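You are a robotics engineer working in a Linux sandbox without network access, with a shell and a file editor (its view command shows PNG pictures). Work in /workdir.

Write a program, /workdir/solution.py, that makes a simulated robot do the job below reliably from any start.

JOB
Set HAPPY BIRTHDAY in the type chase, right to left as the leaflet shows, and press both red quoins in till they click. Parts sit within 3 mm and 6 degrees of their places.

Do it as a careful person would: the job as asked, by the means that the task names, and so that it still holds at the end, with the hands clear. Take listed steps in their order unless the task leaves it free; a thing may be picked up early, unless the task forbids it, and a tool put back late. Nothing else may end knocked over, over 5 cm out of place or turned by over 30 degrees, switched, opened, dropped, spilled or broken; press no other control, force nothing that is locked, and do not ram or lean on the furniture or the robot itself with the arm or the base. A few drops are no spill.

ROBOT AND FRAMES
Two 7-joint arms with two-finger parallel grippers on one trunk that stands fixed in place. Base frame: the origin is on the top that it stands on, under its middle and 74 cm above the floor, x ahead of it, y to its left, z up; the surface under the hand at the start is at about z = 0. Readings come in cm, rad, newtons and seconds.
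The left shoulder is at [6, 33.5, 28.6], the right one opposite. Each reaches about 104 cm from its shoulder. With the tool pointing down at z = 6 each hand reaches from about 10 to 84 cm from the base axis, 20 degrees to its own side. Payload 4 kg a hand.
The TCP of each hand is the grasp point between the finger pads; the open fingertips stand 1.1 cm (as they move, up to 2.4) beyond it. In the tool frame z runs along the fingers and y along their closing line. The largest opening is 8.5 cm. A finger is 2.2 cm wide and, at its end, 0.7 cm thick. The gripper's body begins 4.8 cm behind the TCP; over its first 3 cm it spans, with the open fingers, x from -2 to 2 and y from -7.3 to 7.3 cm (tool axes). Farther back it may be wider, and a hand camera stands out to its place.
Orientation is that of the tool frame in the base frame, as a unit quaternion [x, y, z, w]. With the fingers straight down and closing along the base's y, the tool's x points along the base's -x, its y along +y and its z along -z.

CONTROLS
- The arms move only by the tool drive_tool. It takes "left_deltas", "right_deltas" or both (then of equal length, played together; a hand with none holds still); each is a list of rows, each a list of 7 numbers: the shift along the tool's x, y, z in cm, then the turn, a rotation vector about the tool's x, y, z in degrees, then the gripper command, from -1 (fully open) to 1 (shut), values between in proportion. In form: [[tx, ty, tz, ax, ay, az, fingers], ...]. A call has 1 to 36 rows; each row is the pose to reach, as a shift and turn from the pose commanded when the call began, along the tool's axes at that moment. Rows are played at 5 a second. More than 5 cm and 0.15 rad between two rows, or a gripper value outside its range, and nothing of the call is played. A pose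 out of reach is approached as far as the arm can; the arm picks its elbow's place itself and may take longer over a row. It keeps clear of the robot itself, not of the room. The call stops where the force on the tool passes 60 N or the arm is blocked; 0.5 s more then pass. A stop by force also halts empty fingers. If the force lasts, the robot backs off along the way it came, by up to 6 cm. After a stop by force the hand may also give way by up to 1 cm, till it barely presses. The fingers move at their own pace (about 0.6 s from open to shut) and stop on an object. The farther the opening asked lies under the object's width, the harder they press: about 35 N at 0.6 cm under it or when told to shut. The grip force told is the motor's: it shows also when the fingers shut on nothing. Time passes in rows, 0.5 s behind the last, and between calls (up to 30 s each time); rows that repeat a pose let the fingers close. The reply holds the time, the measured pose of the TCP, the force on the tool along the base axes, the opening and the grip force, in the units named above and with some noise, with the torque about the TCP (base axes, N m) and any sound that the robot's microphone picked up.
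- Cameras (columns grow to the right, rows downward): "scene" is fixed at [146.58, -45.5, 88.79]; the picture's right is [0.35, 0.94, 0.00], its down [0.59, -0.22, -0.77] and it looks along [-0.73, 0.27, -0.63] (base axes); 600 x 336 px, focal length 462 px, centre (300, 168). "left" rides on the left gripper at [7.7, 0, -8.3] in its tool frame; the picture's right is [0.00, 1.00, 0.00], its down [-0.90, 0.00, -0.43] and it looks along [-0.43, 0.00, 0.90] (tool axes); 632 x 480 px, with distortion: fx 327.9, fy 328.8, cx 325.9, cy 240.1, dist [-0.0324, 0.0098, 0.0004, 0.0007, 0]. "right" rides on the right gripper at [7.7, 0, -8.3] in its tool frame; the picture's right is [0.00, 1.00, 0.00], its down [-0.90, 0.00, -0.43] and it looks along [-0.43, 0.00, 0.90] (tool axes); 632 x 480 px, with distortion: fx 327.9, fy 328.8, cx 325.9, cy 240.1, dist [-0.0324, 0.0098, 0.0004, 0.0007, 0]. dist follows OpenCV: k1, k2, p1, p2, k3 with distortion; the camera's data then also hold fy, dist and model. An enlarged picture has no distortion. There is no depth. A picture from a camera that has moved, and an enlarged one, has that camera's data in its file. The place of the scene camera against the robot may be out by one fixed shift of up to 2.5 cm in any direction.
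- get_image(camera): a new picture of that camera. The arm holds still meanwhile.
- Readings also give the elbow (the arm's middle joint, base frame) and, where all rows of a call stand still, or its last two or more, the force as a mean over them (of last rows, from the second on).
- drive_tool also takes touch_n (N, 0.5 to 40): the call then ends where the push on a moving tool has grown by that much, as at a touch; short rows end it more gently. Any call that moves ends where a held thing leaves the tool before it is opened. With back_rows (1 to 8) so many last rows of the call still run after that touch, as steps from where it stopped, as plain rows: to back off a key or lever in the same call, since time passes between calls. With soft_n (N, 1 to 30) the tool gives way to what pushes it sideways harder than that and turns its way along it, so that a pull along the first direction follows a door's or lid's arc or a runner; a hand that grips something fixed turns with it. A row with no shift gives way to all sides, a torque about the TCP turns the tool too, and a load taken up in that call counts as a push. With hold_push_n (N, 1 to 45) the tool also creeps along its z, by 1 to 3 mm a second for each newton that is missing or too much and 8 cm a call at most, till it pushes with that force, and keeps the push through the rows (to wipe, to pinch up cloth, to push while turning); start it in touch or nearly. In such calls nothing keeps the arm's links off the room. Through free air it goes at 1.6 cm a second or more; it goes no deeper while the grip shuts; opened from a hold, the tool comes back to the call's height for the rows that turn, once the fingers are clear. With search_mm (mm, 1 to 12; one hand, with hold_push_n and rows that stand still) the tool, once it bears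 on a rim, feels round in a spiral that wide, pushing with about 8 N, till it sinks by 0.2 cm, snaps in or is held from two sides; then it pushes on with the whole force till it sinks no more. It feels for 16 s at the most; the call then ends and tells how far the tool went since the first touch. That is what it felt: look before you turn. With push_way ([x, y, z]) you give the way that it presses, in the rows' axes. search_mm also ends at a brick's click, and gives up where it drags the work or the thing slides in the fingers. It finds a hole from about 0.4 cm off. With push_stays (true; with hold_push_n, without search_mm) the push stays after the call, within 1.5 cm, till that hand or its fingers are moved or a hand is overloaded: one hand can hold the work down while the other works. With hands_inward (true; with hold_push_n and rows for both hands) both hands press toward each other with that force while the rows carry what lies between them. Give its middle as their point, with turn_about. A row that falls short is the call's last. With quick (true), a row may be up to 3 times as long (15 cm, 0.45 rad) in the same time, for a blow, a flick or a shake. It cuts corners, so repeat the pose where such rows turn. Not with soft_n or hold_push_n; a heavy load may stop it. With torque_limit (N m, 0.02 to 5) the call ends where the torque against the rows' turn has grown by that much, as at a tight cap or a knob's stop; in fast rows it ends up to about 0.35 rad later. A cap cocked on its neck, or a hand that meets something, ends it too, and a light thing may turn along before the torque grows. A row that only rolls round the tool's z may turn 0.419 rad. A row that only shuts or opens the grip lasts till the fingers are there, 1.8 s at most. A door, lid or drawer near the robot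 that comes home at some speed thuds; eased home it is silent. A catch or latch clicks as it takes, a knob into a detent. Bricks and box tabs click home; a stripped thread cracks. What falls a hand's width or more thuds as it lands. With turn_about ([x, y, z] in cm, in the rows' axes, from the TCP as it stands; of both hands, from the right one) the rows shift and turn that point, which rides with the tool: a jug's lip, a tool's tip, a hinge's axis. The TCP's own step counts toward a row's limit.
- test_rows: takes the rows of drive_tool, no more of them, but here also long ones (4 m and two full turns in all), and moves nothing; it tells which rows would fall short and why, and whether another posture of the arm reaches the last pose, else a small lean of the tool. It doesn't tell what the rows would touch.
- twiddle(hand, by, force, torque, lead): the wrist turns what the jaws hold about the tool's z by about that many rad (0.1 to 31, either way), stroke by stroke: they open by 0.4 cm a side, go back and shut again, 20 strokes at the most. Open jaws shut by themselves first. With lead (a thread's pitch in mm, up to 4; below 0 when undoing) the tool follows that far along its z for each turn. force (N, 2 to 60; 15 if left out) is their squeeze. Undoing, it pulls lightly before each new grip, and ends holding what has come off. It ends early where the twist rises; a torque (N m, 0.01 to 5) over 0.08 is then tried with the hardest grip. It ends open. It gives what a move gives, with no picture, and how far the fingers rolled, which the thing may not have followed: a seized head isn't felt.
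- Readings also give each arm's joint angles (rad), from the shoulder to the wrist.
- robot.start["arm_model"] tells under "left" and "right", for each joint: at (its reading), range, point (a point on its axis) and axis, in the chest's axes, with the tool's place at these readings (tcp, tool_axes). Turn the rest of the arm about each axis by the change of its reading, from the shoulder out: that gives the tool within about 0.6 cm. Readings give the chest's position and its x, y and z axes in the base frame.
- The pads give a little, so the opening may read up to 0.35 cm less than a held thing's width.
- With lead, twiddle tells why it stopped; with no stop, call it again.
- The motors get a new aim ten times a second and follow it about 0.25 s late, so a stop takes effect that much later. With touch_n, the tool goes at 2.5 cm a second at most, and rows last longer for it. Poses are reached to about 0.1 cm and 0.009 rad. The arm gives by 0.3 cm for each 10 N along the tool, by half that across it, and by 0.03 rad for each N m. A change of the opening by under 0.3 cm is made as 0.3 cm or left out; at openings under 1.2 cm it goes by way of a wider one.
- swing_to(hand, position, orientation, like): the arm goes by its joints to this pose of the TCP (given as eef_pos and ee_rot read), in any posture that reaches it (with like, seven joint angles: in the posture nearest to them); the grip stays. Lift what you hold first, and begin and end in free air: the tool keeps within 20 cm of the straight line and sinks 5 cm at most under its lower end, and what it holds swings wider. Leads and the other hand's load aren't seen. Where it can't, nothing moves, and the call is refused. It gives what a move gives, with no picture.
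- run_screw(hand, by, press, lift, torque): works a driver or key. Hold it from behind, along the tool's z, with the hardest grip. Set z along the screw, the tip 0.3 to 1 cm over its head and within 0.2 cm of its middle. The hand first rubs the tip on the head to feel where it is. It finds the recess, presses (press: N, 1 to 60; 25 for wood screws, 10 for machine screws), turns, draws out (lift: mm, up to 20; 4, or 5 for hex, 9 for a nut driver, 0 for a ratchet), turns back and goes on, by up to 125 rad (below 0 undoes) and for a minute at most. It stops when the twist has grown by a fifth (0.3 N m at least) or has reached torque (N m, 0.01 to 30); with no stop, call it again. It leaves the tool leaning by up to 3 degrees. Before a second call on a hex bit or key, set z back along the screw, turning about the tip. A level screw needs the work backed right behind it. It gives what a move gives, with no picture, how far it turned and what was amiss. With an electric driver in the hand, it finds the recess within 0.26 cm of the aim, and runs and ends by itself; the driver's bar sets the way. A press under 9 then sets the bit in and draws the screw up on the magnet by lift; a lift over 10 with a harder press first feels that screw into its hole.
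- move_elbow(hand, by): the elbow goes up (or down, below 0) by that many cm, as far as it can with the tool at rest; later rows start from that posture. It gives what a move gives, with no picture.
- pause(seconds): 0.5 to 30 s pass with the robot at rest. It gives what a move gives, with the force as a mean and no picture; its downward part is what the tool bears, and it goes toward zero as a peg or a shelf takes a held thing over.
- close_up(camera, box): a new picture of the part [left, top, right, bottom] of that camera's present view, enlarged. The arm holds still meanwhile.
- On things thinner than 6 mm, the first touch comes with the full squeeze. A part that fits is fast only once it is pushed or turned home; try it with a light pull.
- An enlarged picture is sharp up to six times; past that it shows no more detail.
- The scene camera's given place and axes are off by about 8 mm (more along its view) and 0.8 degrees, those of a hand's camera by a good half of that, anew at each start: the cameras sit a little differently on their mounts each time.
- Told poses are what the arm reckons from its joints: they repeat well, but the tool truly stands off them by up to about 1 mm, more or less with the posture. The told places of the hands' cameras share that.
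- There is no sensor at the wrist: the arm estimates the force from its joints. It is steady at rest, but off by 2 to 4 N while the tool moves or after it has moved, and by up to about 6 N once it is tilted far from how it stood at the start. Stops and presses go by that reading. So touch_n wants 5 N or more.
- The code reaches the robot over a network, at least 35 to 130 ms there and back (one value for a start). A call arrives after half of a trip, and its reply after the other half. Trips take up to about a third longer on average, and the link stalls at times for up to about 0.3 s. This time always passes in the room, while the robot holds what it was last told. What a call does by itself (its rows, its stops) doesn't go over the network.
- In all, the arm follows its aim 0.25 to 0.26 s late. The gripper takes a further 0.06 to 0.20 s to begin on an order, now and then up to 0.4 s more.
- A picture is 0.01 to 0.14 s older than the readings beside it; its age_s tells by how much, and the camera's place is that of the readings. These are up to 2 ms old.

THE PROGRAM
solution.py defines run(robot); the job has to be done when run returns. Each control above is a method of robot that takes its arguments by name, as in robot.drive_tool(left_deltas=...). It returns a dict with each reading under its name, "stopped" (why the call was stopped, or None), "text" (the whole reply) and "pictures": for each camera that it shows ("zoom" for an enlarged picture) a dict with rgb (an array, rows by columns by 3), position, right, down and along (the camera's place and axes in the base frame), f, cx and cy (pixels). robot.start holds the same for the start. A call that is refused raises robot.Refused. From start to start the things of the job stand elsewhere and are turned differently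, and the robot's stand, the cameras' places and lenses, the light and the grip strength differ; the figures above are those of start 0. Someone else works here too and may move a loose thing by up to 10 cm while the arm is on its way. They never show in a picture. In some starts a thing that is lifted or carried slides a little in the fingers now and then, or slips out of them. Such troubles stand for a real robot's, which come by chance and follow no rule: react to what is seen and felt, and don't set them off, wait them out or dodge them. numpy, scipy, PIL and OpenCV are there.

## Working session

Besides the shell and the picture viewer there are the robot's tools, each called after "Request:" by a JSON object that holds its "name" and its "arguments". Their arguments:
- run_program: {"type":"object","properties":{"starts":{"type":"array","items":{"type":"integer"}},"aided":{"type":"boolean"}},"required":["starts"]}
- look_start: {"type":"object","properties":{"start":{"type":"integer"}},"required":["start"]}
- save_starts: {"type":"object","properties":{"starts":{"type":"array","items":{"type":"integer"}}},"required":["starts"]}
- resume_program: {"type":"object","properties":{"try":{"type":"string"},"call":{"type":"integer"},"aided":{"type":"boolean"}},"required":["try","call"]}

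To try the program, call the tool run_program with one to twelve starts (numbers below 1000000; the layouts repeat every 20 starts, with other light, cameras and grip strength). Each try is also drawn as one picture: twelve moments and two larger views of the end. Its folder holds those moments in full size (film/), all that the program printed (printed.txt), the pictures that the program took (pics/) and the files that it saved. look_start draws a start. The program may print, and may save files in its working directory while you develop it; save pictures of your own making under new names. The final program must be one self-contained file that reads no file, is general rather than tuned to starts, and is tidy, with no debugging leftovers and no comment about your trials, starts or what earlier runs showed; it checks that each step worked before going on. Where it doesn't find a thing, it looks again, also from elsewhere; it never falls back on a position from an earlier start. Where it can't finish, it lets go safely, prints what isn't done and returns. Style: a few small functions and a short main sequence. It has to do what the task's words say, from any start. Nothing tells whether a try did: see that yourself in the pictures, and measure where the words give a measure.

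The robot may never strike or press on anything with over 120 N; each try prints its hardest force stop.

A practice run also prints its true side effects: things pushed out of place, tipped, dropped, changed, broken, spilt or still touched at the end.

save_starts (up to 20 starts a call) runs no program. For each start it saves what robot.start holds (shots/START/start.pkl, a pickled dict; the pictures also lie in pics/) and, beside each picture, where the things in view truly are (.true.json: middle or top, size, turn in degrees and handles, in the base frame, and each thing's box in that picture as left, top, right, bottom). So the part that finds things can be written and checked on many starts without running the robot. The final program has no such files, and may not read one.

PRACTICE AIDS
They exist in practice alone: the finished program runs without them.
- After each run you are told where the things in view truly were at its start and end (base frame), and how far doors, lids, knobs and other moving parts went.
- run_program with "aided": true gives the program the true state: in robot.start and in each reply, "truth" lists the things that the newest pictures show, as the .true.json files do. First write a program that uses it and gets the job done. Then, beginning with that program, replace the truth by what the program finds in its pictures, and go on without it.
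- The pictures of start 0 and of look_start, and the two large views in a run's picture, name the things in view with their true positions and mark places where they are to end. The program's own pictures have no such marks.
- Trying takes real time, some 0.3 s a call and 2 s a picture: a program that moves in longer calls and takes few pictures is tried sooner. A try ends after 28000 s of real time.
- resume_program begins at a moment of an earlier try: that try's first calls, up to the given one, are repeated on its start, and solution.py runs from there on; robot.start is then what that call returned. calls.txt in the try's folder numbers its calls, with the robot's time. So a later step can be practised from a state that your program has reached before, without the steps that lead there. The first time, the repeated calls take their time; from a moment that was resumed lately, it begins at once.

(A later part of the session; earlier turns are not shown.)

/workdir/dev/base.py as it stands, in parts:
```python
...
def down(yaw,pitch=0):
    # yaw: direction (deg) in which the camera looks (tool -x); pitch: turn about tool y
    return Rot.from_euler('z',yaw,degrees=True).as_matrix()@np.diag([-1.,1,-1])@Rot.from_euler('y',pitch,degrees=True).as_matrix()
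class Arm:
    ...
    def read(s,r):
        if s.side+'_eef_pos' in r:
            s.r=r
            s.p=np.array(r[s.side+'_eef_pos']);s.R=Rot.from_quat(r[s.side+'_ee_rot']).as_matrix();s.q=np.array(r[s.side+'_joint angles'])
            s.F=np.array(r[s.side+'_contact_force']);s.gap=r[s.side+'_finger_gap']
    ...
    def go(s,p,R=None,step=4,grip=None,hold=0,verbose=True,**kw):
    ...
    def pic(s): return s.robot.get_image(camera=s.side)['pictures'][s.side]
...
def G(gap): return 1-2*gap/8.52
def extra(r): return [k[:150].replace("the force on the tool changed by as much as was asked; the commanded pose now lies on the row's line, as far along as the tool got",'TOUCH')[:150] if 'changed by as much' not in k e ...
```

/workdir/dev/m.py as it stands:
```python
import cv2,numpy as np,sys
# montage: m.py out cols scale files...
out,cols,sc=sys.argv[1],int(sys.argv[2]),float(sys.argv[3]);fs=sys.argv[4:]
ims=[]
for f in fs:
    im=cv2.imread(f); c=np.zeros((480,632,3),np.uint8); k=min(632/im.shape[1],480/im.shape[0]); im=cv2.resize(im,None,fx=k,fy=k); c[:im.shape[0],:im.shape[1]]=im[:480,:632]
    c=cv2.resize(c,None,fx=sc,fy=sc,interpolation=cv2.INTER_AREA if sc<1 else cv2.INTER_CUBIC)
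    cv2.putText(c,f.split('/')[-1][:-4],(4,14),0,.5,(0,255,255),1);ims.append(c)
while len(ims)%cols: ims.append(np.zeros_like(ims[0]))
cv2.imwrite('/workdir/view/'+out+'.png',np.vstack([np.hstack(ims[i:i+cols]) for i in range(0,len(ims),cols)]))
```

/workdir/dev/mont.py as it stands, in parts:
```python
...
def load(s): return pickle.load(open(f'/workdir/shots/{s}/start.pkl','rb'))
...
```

View /workdir/view/a.png

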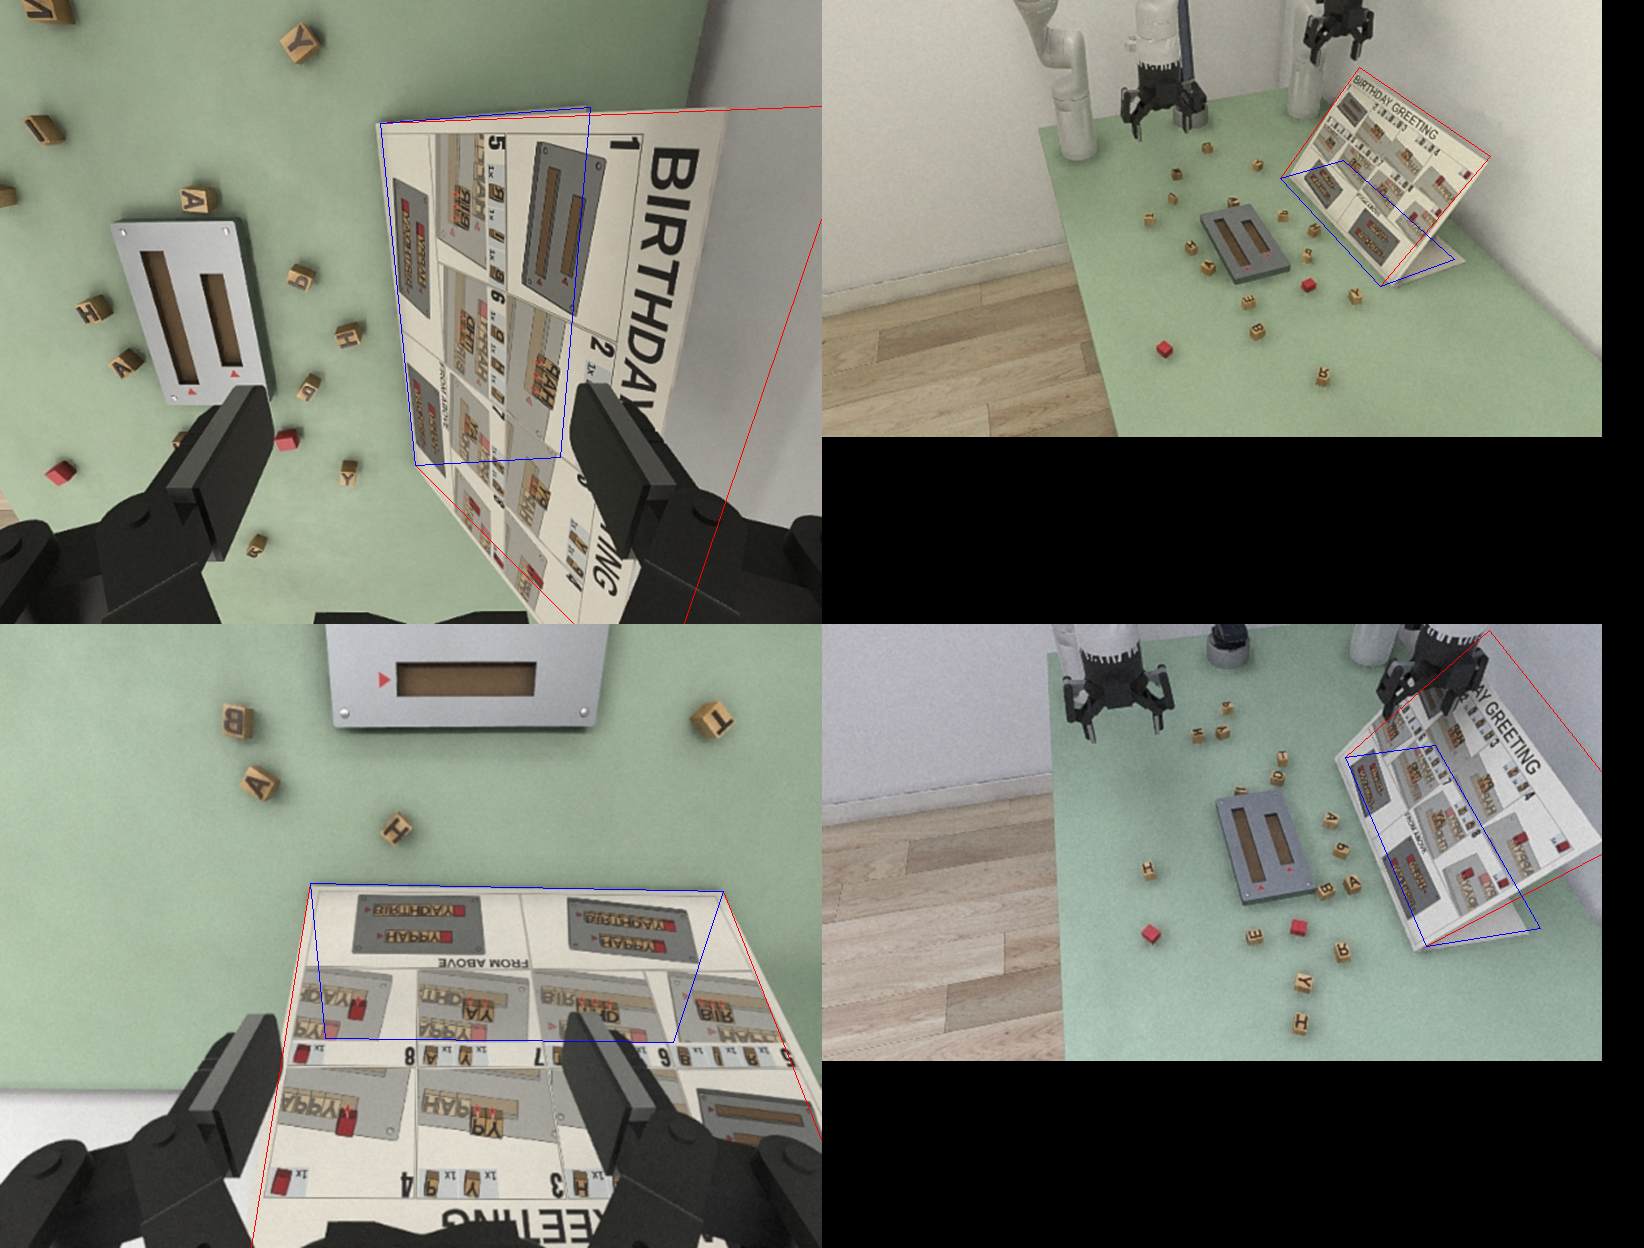

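```bash
cd /workdir
cat > dev/e8.py <<'E'
SG={'left':np.array([-1,1,1,1,1,1,1]),'right':np.array([1,1,-1,1,-1,1,-1])}
def ik(side,p,R,near):
    S=np.array([6,33 if side=='left' else -33,28.6]);u,f,h=42.08,31.43,30.95
    v=np.array(p)-h*R[:,2]-S;c=(v@v-u*u-f*f)/(2*u*f);b=np.arccos(c);az=np.arctan2(v[1],v[0]);t=np.arctan2(np.hypot(*v[:2]),v[2])-np.arctan2(f*np.sin(b),u+f*c)
    w=Rot.from_matrix(Rot.from_euler('ZY',[az,t+b]).as_matrix().T@R@np.diag([-1,-1,1])).as_euler('ZYZ')
    o=[(np.r_[az,t,0,b,x]*SG[side]+np.pi)%(2*np.pi)-np.pi for x in(w,w*[1,-1,1]+[np.pi,0,np.pi])]
    return min(o,key=lambda q:abs(q[4]))
def swing(a,p,R):
    q=ik(a.side,p,R,a.q);t0=time.time()
    try:r=a.robot.swing_to(hand=a.side,position=[float(x) for x in p],orientation=Rot.from_matrix(R).as_quat().tolist(),like=q.tolist())
    except a.robot.Refused as e:print('REFUSED',p,e);return
    a.read(r);a.cp=np.array(p,float);a.cR=R
    print(r['clock'],'swing',p,'err',a.p-p,np.degrees(Rot.from_matrix(a.R@R.T).as_rotvec()),'q',a.q,'dq',a.q-q,'gap',a.gap,'F',a.F,extra(r),round(time.time()-t0,1))
def run(robot):
    a=Arm(robot,'right');b=Arm(robot,'left')
    b.go(b.cp+[0,0,4]);swing(b,[38,29,44],down(0));b.pic()
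    swing(a,[45,-20,34],down(0));a.pic()
    for p,y in(([55,-6,14],0),([55,-6,14],-90),([55,-6,14],180),([55,-6,14],90),([32,-20,8],90),([74,-25,8],0),([28,17,8],180),([32,17,8],0)):
        swing(a,p,down(y))
    a.go(a.cp,grip=G(3.4),hold=2)
    swing(a,[53.6,-17.4,8],down(104));a.pic();a.go([53.6,-17.4,3.55]);a.go(a.cp,grip=1,hold=3);a.go([53.6,-17.4,8])
    swing(a,[55,-9,8],down(0));a.pic();swing(a,[41,-10,8],down(180));swing(a,[47,-19,8],down(0));a.go([47,-19,3.6]);a.go(a.cp,grip=G(3.6),hold=2);a.go([47,-19,8])
    # far block R (92.4,-6.4,-128): lean along 22 deg
    for pitch in(50,-50):print(pitch,down(200,pitch)[:,2])
    R=down(205,50);R=R if R[0,2]>0 else down(205,-50)
    P=np.array([92.4,-6.4,1.7])-1.3*R[:,2]
    swing(a,P-5*R[:,2]+[0,0,2],R);a.go(a.cp,grip=G(4.2),hold=2);a.pic();a.go(P-[0,0,-3]);a.pic();a.go(P,step=.5,touch_n=6);a.go(a.cp,grip=1,hold=3);a.pic();a.go(a.cp+[0,0,5]-2*R[:,2]*[1,1,0])
    R2=down(190,50);R2=R2 if R2[0,2]>0 else down(190,-50)
    swing(a,[68,-23,P[2]+5],R2);a.pic();a.go([68,-23,P[2]+.05],step=.5,touch_n=6);a.go(a.cp,grip=G(4),hold=2);a.go(a.cp+[0,0,6])
    swing(a,[68,-23,9],down(0));a.pic()
    swing(a,[20,-5,9],down(0));swing(a,[12,0,9],down(180));swing(a,[12,0,9],down(0));swing(a,[38,26,40],down(0))
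E
cat dev/base.py dev/e8.py > solution.py
```

```text
(no output)
```

Request:
{"name": "run_program", "arguments": {"starts": [20]}}

```text
start 20: the program crashed; ended at 177 s after 45 calls; force stops 0; side effects: none; picture: runs/014_start20/film.png
truly, at the start (base frame, cm): wooden letter h block middle [53.6, -17.4, 1.2], turned 104.0 degrees; wooden letter a block middle [60.6, -16.0, 1.2], turned 124.0 degrees; wooden letter p block middle [64.0, 5.0, 1.2], turned 53.0 degrees; wooden letter p block middle [50.2, 5.9, 1.2], turned -25.0 degrees; wooden letter y block middle [77.7, 8.6, 1.2], turned 82.0 degrees; wooden letter b block middle [79.6, -13.1, 1.2], turned -168.0 degrees; wooden letter i block middle [35.6, -16.1, 1.2], turned 114.0 degrees; wooden letter r block middle [92.4, -6.4, 1.2], turned -128.0 degrees; wooden letter t block middle [41.2, -23.3, 1.2], turned -17.0 degrees; wooden letter h block middle [57.0, 10.3, 1.2], turned -163.0 degrees; wooden letter d block middle [17.3, -1.0, 1.2], turned -176.0 degrees; wooden letter a block middle [41.9, -3.1, 1.2], turned -6.0 degrees; wooden letter y block middle [29.2, 8.4, 1.2], turned 34.0 degrees; red quoin middle [71.9, 1.3, 1.0], turned -169.0 degrees; red quoin middle [77.8, -30.4, 1.0], turned -63.0 degrees; type leaflet middle [55.7, 25.5, 13.3], turned 4.0 degrees
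truly, at the end (base frame, cm): wooden letter h block middle [46.9, -19.0, 1.2], turned 0.0 degrees; wooden letter a block middle [60.6, -16.0, 1.2], turned 124.0 degrees; wooden letter p block middle [64.0, 5.0, 1.2], turned 53.0 degrees; wooden letter p block middle [50.2, 5.9, 1.2], turned -25.0 degrees; wooden letter y block middle [77.7, 8.6, 1.2], turned 82.0 degrees; wooden letter b block middle [79.6, -13.1, 1.2], turned -168.0 degrees; wooden letter i block middle [35.6, -16.1, 1.2], turned 114.0 degrees; wooden letter r block middle [67.5, -24.5, 1.2], turned -140.0 degrees; wooden letter t block middle [41.2, -23.3, 1.2], turned -17.0 degrees; wooden letter h block middle [57.0, 10.3, 1.2], turned -163.0 degrees; wooden letter d block middle [17.3, -1.0, 1.2], turned -176.0 degrees; wooden letter a block middle [41.9, -3.1, 1.2], turned -6.0 degrees; wooden letter y block middle [29.2, 8.4, 1.2], turned 34.0 degrees; red quoin middle [71.9, 1.3, 1.0], turned -169.0 degrees; red quoin middle [77.8, -30.4, 1.0], turned -63.0 degrees; wooden letter n block middle [26.3, -12.2, 1.2], turned -1.0 degrees
-0.01  0.03] [ 0.    -0.115  0.229] q [ 1.121  0.391  0.021  2.244 -0.014  0.506  2.056] dq [ 0.014 -0.002  0.021 -0.    -0.014  0.002  0.022] gap 4.0 F [ 0.1 -0.2 -0.8] [] 1.7
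166.9 swing [12, 0, 9] err [ 0.   -0.01  0.  ] [ 0.115 -0.115  0.344] q [ 1.391  0.424  0.005  2.178 -0.003  0.536 -1.379] dq [ 0.    -0.002  0.005  0.002 -0.003 -0.003  0.012] gap 4.0 F [-0.1 -0.5  0.1] [] 4.5
176.7 swing [12, 0, 9] err [ 0.01  0.03 -0.02] [ 0.     0.115 -0.115] q [ 1.333  0.429 -0.068  2.173  0.054  0.541  1.698] dq [-0.058  0.003 -0.068 -0.003  0.054  0.002 -0.053] gap 4.0 F [-0.3  0.1  0.2] [] 4.2
solution.py:45: RuntimeWarning: invalid value encountered in arccos
  v=np.array(p)-h*R[:,2]-S;c=(v@v-u*u-f*f)/(2*u*f);b=np.arccos(c);az=np.arctan2(v[1],v[0]);t=np.arctan2(np.hypot(*v[:2]),v[2])-np.arctan2(f*np.sin(b),u+f*c)
  r = _umath_linalg.det(a, signature=signature)
Traceback (most recent call last):
  File "solution.py", line 72, in run
    swing(a,[20,-5,9],down(0));swing(a,[12,0,9],down(180));swing(a,[12,0,9],down(0));swing(a,[38,26,40],down(0))
                                                                                     ~~~~~^^^^^^^^^^^^^^^^^^^^^^
  File "solution.py", line 50, in swing
    q=ik(a.side,p,R,a.q);t0=time.time()
  File "solution.py", line 46, in ik
    w=Rot.from_matrix(Rot.from_euler('ZY',[az,t+b]).as_matrix().T@R@np.diag([-1,-1,1])).as_euler('ZYZ')
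      ~~~~~~~~~~~~~~~^^^^^^^^^^^^^^^^^^^^^^^^^^^^^^^^^^^^^^^^^^^^^^^^^^^^^^^^^^^^^^^^^^
  File "scipy/spatial/transform/_rotation.pyx", line 1159, in scipy.spatial.transform._rotation.Rotation.from_matrix
numpy.linalg.LinAlgError: SVD did not converge
```

```bash
cd /workdir && cut -c1-260 runs/014_start20/printed.txt | head -50; ls runs/014_start20/pics; python3 dev/m.py a 4 0.7 $(ls runs/014_start20/pics/*.png | tail -n +4)
```

```text
0.8 go [42.26 18.03 37.08] err [0.02 0.01 0.07] [-0.115 -0.114  0.115] F [ 1.5 -0.9 -0.5] gap 8.51 0.1 []
3.0 swing [38, 29, 44] err [-0.03  0.    0.07] [ 0.344 -0.115 -0.115] q [ 0.051  0.028 -0.079  1.403  0.009  1.709  3.016] dq [-0.073  0.002 -0.079 -0.005  0.009  0.001 -0.001] gap 8.51 F [ 0.6 -1.3 -0.1] [] 1.0
6.8 swing [45, -20, 34] err [-0.04 -0.01  0.03] [-0.344  0.     0.115] q [ 0.316  0.241 -0.009  1.473  0.007  1.429  2.819] dq [-0.006  0.001 -0.009 -0.002  0.007  0.003 -0.001] gap 8.51 F [-0.1 -0.2  0. ] [] 1.7
9.0 swing [55, -6, 14] err [-0.01 -0.01 -0.08] [0.115 0.115 0.229] q [ 0.504  0.735  0.009  1.328 -0.009  1.077  2.649] dq [ 0.    -0.001  0.009  0.001 -0.009 -0.002  0.011] gap 8.51 F [-0.2 -1.3 -0.5] [] 0.9
14.3 swing [55, -6, 14] err [ 0.   -0.02  0.  ] [-0.     0.162 -0.162] q [ 0.49   0.738 -0.017  1.323  0.012  1.084  1.061] dq [-0.014  0.002 -0.017 -0.004  0.012  0.005 -0.006] gap 8.51 F [-0.5 -0.9  0.2] [] 2.4
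19.6 swing [55, -6, 14] err [ 0.    0.   -0.01] [ 0.115  0.115 -0.115] q [ 0.504  0.735  0.007  1.326 -0.009  1.08  -0.496] dq [ 0.    -0.001  0.007 -0.001 -0.009  0.001  0.008] gap 8.51 F [ 0.2 -1.2 -0.9] [] 2.4
24.8 swing [55, -6, 14] err [-0.01  0.06 -0.02] [ 0.243 -0.081 -0.081] q [ 0.524  0.733  0.04   1.332 -0.033  1.075 -2.051] dq [ 0.02  -0.003  0.04   0.005 -0.033 -0.004  0.023] gap 8.51 F [ 0.7 -1.2 -1.1] [] 2.6
28.1 swing [32, -20, 8] err [0.04 0.01 0.06] [ 0.243 -0.243 -0.081] q [ 0.496  0.384  0.047  2.327 -0.047  0.428 -1.981] dq [ 0.032 -0.006  0.047  0.004 -0.047 -0.001  0.053] gap 8.51 F [ 1.3 -0.7  0.3] [] 1.7
43.3 swing [74, -25, 8] err [ 0.    0.02 -0.03] [ 0.     0.    -0.229] q [ 0.103  1.129 -0.042  0.689  0.038  1.325  3.007] dq [-0.014  0.002 -0.042 -0.003  0.038  0.002 -0.017] gap 8.51 F [ 0.   0.3 -1.2] [] 6.8
56.0 swing [28, 17, 8] err [ 0.01  0.03 -0.06] [-0.115 -0.229 -0.115] q [ 1.166  0.789  0.017  1.443 -0.012  0.909 -1.147] dq [ 0.01   0.001  0.017 -0.002 -0.012  0.     0.009] gap 8.51 F [-0.4 -1.4 -1. ] [] 5.8
66.1 swing [32, 17, 8] err [-0.01 -0.03 -0.02] [0.115 0.    0.   ] q [ 1.096  0.82   0.014  1.375 -0.012  0.946  2.063] dq [ 0.005 -0.002  0.014  0.004 -0.012 -0.003  0.013] gap 8.51 F [ 1.4 -0.6 -0.9] [] 4.7
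67.6 go [32. 17.  8.] err [-0.02 -0.03 -0.02] [0.115 0.    0.   ] F [ 1.4 -0.6 -0.8] gap 3.36 0.0 []
79.0 swing [53.6, -17.4, 8] err [ 0.07 -0.03 -0.01] [-0.071 -0.09   0.129] q [ 0.332  0.705  0.028  1.627 -0.023  0.81  -1.62 ] dq [ 0.015 -0.001  0.028  0.002 -0.023 -0.001  0.023] gap 3.36 F [ 0.3 -0.6  0.1] [] 4.8
80.1 go [ 53.6  -17.4    3.55] err [-0.02 -0.01 -0.08] [-0.071 -0.09   0.129] F [-0.1 -1.4  0.4] gap 3.36 0.0 []
81.7 go [ 53.6  -17.4    3.55] err [-0.02 -0.02  0.04] [-0.071 -0.09   0.129] F [ 0.9 -0.8  0.7] gap 2.39 37.5 []
82.6 go [ 53.6 -17.4   8. ] err [0.01 0.04 0.07] [-0.071 -0.09   0.129] F [ 1.4 -1.1 -0.9] gap 2.39 38.1 []
95.7 swing [55, -9, 8] err [ 0.01 -0.05 -0.04] [ 0.115  0.    -0.229] q [ 0.422  0.789 -0.052  1.449  0.045  0.904  2.651] dq [-0.033  0.002 -0.052  0.002  0.045 -0.003 -0.035] gap 2.39 F [ 0.2 -0.1 -0.1] [] 10.1
105.8 swing [41, -10, 8] err [-0.06  0.   -0.01] [ 0.115 -0.229  0.115] q [ 0.595  0.571  0.021  1.922 -0.017  0.646 -0.56 ] dq [ 0.014 -0.002  0.021  0.005 -0.017 -0.005  0.021] gap 2.39 F [-0.7 -0.6 -0.7] [] 7.7
116.3 swing [47, -19, 8] err [-0.04  0.02 -0.03] [0.115 0.115 0.115] q [ 0.316  0.597 -0.012  1.868  0.007  0.679  2.812] dq [-0.013  0.001 -0.012  0.     0.007  0.001 -0.001] gap 2.39 F [-0.7 -0.5 -0.4] [] 8.1
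117.3 go [ 47.  -19.    3.6] err [-0.04  0.04 -0.01] [0.115 0.115 0.115] F [-1.1 -0.5 -0.8] gap 2.39 37.6 []
118.7 go [ 47.  -19.    3.6] err [-0.05  0.03 -0.02] [0.115 0.115 0.115] F [-1.1 -0.4 -0.8] gap 3.61 0.0 []
119.6 go [ 47. -19.   8.] err [0.02 0.01 0.05] [0.229 0.    0.115] F [-0.1 -0.3 -0.9] gap 3.56 0.0 []
50 [ 0.72   0.262 -0.643]
-50 [-0.72  -0.262 -0.643]
124.3 swing [88.026 -8.44   7.75 ] err [-0.036 -0.03  -0.04 ] [ 0.054 -0.178  0.114] q [ 0.202  1.114 -0.065  1.138 -1.307  0.124  1.482] dq [-0.034  0.003 -0.065  0.004  0.049 -0.033 -0.001] gap 3.56 F [-1.9 -2.3  0.7] [] 2.0
125.7 go [88.026 -8.44   7.75 ] err [-0.046 -0.01  -0.04 ] [ 0.054 -0.178  0.114] F [-1.8 -2.3  0.7] gap 4.21 0.1 []
126.9 go [91.497 -6.821  5.536] err [-0.007  0.081  0.054] [ 0.133 -0.054  0.172] F [-2.2 -1.   0.7] gap 4.21 0.1 []
128.8 go [91.497 -6.821  2.536] err [-0.007  0.031 -0.086] [ 0.079 -0.066  0.023] F [-1.6 -0.7  0. ] gap 4.16 0.1 []
130.6 go [91.497 -6.821  2.536] err [ 0.003  0.011 -0.016] [ 0.054 -0.178  0.114] F [-1.7 -0.6  0.2] gap 2.97 38.3 []
131.8 go [90.109 -7.468  7.536] err [-0.049 -0.052 -0.056] [ 0.032 -0.076  0.124] F [-2.  -1.6  0.4] gap 2.97 37.5 []
137.9 swing [68, -23, np.float64(7.5356238925925005)] err [-0.01  -0.06   0.034] [ 0.113  0.018 -0.199] q [ 0.143  0.808 -0.005  2.054  0.028 -0.593 -0.007] dq [-0.008 -0.001 -0.005  0.    -0.004  0.001  0.005] gap 2.97 F [-2.4 -1.5  0.9] [] 4.7
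140.6 go [ 68.    -23.      2.586] err [-0.02   0.01  -0.026] [ 0.113  0.018 -0.199] F [-3.   0.2 -0.3] gap 2.97 37.6 []
142.0 go [ 68.    -23.      2.586] err [-0.01   0.01  -0.016] [ 0.113  0.018 -0.199] F [-2.8  0.1 -0.2] gap 4.0 0.1 []
143.0 go [ 68.    -23.      8.586] err [-0.05  -0.03   0.014] [ 0.     0.112 -0.243] F [-2.8 -1.4  0.4] gap 4.0 0.0 []
152.3 swing [68, -23, 9] err [-0.02  0.02 -0.02] [-0.115  0.     0.229] q [ 0.152  0.951 -0.017  1.051  0.016  1.141  2.978] dq [-0.008  0.001 -0.017  0.     0.016  0.001 -0.004] gap 4.0 F [ 0.1 -0.2 -0.7] [] 4.3
156.2 swing [20, -5, 9] err [ 0.   -0.01  0.03] [ 0.    -0.115  0.229] q [ 1.121  0.391  0.021  2.244 -0.014  0.506  2.056] dq [ 0.014 -0.002  0.021 -0.    -0.014  0.002  0.022] gap 4.0 F [ 0.1 -0.2 -0.8] [] 1.7
166.9 swing [12, 0, 9] err [ 0.   -0.01  0.  ] [ 0.115 -0.115  0.344] q [ 1.391  0.424  0.005  2.178 -0.003  0.536 -1.379] dq [ 0.    -0.002  0.005  0.002 -0.003 -0.003  0.012] gap 4.0 F [-0.1 -0.5  0.1] [] 4.5
176.7 swing [12, 0, 9] err [ 0.01  0.03 -0.02] [ 0.     0.115 -0.115] q [ 1.333  0.429 -0.068  2.173  0.054  0.541  1.698] dq [-0.058  0.003 -0.068 -0.003  0.054  0.002 -0.053] gap 4.0 F [-0.3  0.1  0.2] [] 4.2
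solution.py:45: RuntimeWarning: invalid value encountered in arccos
  v=np.array(p)-h*R[:,2]-S;c=(v@v-u*u-f*f)/(2*u*f);b=np.arccos(c);az=np.arctan2(v[1],v[0]);t=np.arctan2(np.hypot(*v[:2]),v[2])-np.arctan2(f*np.sin(b),u+f*c)
numpy/linalg/_linalg.py:2431: RuntimeWarning: invalid value encountered in det
  r = _umath_linalg.det(a, signature=signature)
Traceback (most recent call last):
  File "solution.py", line 72, in run
    swing(a,[20,-5,9],down(0));swing(a,[12,0,9],down(180));swing(a,[12,0,9],down(0));swing(a,[38,26,40],down(0))
                                                                                     ~~~~~^^^^^^^^^^^^^^^^^^^^^^
000_left.json
000_left.png
000_right.json
000_right.png
000_scene.json
000_scene.png
003_left.json
003_left.png
006_right.json
006_right.png
024_right.json
024_right.png
030_right.json
030_right.png
041_right.json
041_right.png
043_right.json
043_right.png
046_right.json
046_right.png
050_right.json
050_right.png
057_right.json
057_right.png
```

View /workdir/view/a.png

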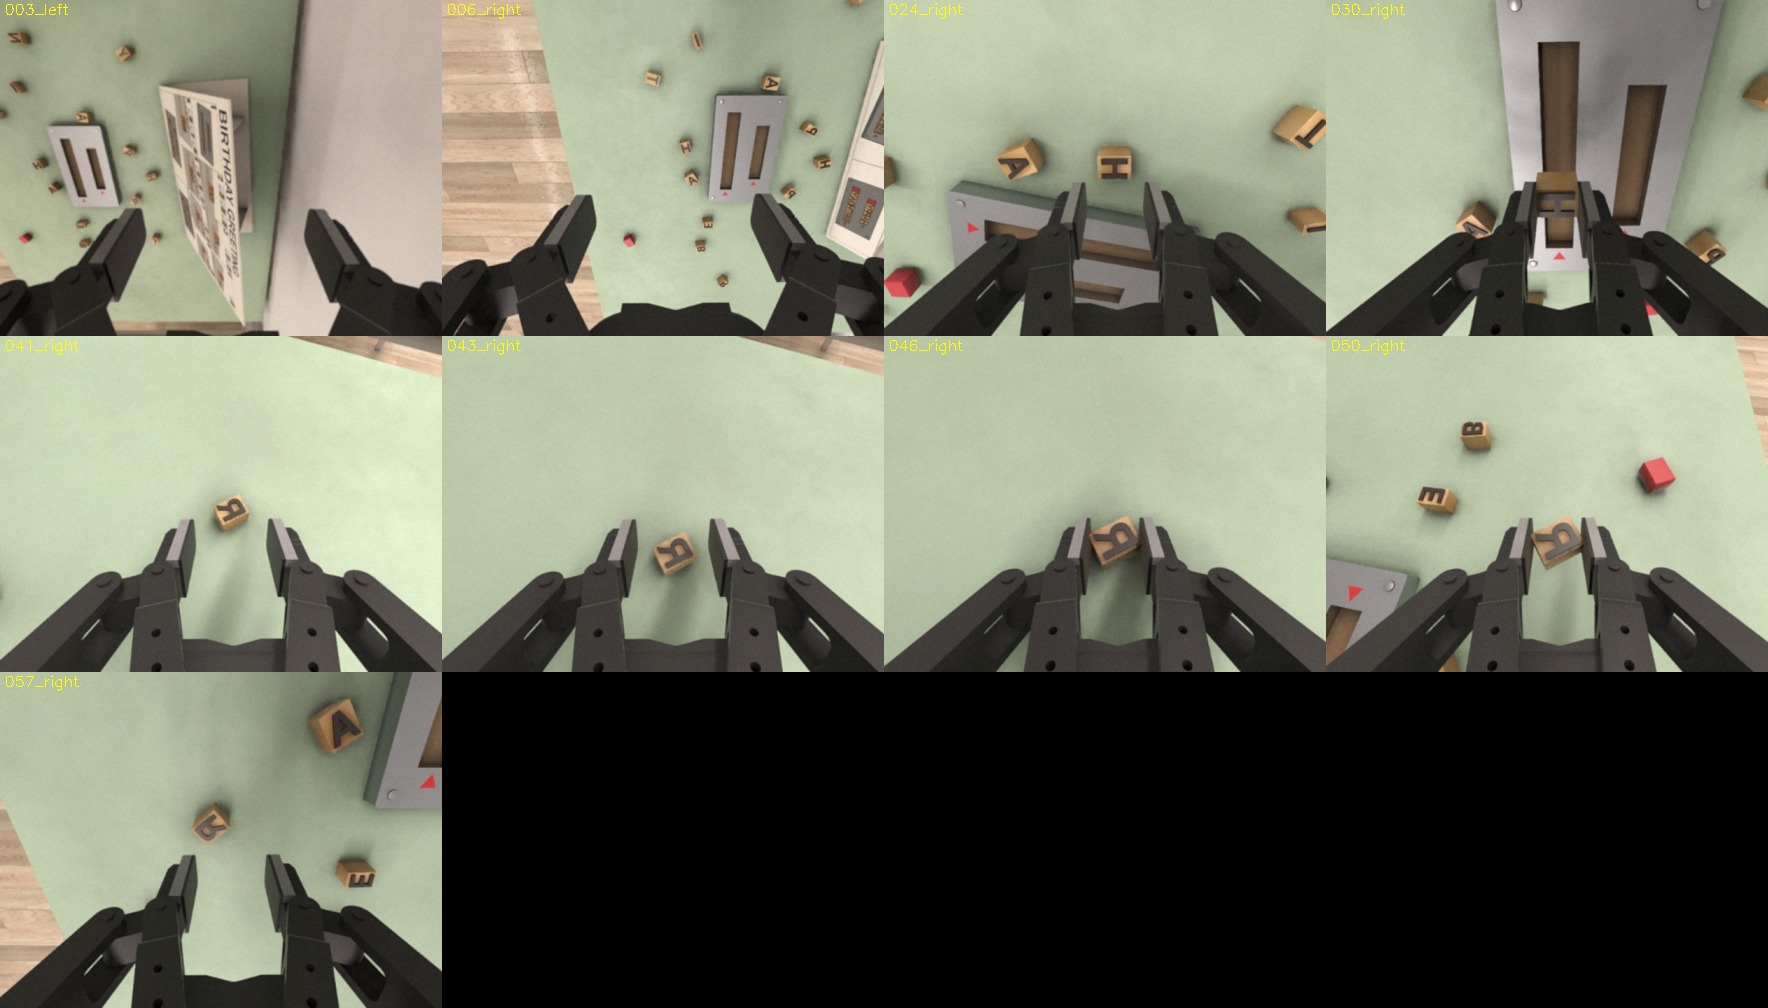

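```bash
cd /workdir
python3 - <<'E'
import pickle,numpy as np
np.set_printoptions(precision=3,suppress=True,linewidth=160)
L=pickle.load(open('/workdir/dev/blocks0.pkl','rb'))
for l in L[:4]:
    c=l['pic'];print(l['tag'],{k:v for k,v in c.items() if k!='rgb'},c['rgb'].shape,np.median(c['rgb'].reshape(-1,3),0))
E
cat > dev/col.py <<'E'
import pickle,numpy as np,cv2,sys
def balance(rgb):
    px=cv2.resize(rgb,None,fx=.125,fy=.125,interpolation=cv2.INTER_AREA).reshape(-1,3).astype(float)
    green=(px[:,1]-np.maximum(px[:,0],px[:,2]))/(px.sum(1)+150)
    return np.median(px[green>np.percentile(green,95)*.55],0)
ims=[]
for s in map(int,sys.argv[1:]):
    d=pickle.load(open(f'/workdir/shots/{s}/start.pkl','rb'))
    for n in('left','right'):
        rgb=d['pictures'][n]['rgb'];t=balance(rgb);c=cv2.GaussianBlur(rgb.astype(np.float32),(0,0),.8)/t
        r,g,b=c.transpose(2,0,1)
        table=(np.abs(r-b)<.15*g)&((r+b)<2.2*g)&(g>.35)
        o=np.dstack([np.clip((r-b)*400,0,255),table*120,np.clip((b-g)*800,0,255)]).astype(np.uint8)
        ims.append(cv2.resize(o,None,fx=.6,fy=.6,interpolation=cv2.INTER_AREA));print(s,n,t)
cv2.imwrite('/workdir/view/a.png',np.vstack([np.hstack(ims[i:i+5]) for i in range(0,len(ims),5)])[...,::-1])
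E
python3 dev/col.py 0 1 2 3 4 5 6 7 8 9
```

```text
block {'position': array([ 45.95, -17.26,  22.15]), 'right': array([ 0.005,  1.   , -0.001]), 'down': array([ 0.901, -0.004,  0.433]), 'along': array([ 0.433, -0.003, -0.901]), 'f': 327.9, 'cx': 325.9, 'cy': 240.1, 'fy': 328.8, 'dist': array([-0.032,  0.01 ,  0.   ,  0.001,  0.   ]), 'model': 'radial', 'age_s': 0.044} (480, 632, 3) [160. 172. 144.]
blockz {'position': array([ 45.95, -17.26,  22.15]), 'right': array([ 0.005,  1.   , -0.001]), 'down': array([ 0.901, -0.004,  0.433]), 'along': array([ 0.433, -0.003, -0.901]), 'f': 2308.7, 'cx': 326.0, 'cy': 425.4, 'age_s': 0.037} (479, 632, 3) [162. 174. 141.]
block {'position': array([ 52.99, -15.96,  22.28]), 'right': array([-0.005,  1.   ,  0.   ]), 'down': array([0.904, 0.004, 0.427]), 'along': array([ 0.427,  0.002, -0.904]), 'f': 327.9, 'cx': 325.9, 'cy': 240.1, 'fy': 328.8, 'dist': array([-0.032,  0.01 ,  0.   ,  0.001,  0.   ]), 'model': 'radial', 'age_s': 0.045} (480, 632, 3) [168. 183. 151.]
blockz {'position': array([ 52.98, -15.96,  22.28]), 'right': array([-0.005,  1.   ,  0.   ]), 'down': array([0.903, 0.004, 0.429]), 'along': array([ 0.429,  0.002, -0.903]), 'f': 2321.8, 'cx': 324.9, 'cy': 421.0, 'age_s': 0.015} (479, 632, 3) [143. 151. 118.]
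0 left [153. 166. 140.]
0 right [158. 174. 143.]
1 left [188. 208. 177.]
1 right [169. 185. 155.]
2 left [184. 193. 157.]
2 right [189. 201. 168.]
3 left [154. 183. 163.]
3 right [178. 209. 183.]
4 left [139. 156. 133.]
4 right [161. 178. 156.]
5 left [132. 153. 136.]
5 right [135.5 158.  136. ]
6 left [148. 167. 145.]
6 right [164. 174. 139.]
7 left [179. 199. 186.]
7 right [166. 180. 161.]
8 left [181. 198. 166.]
8 right [188.5 208.  177. ]
9 left [157. 177. 154.]
9 right [181. 203. 176.]
```

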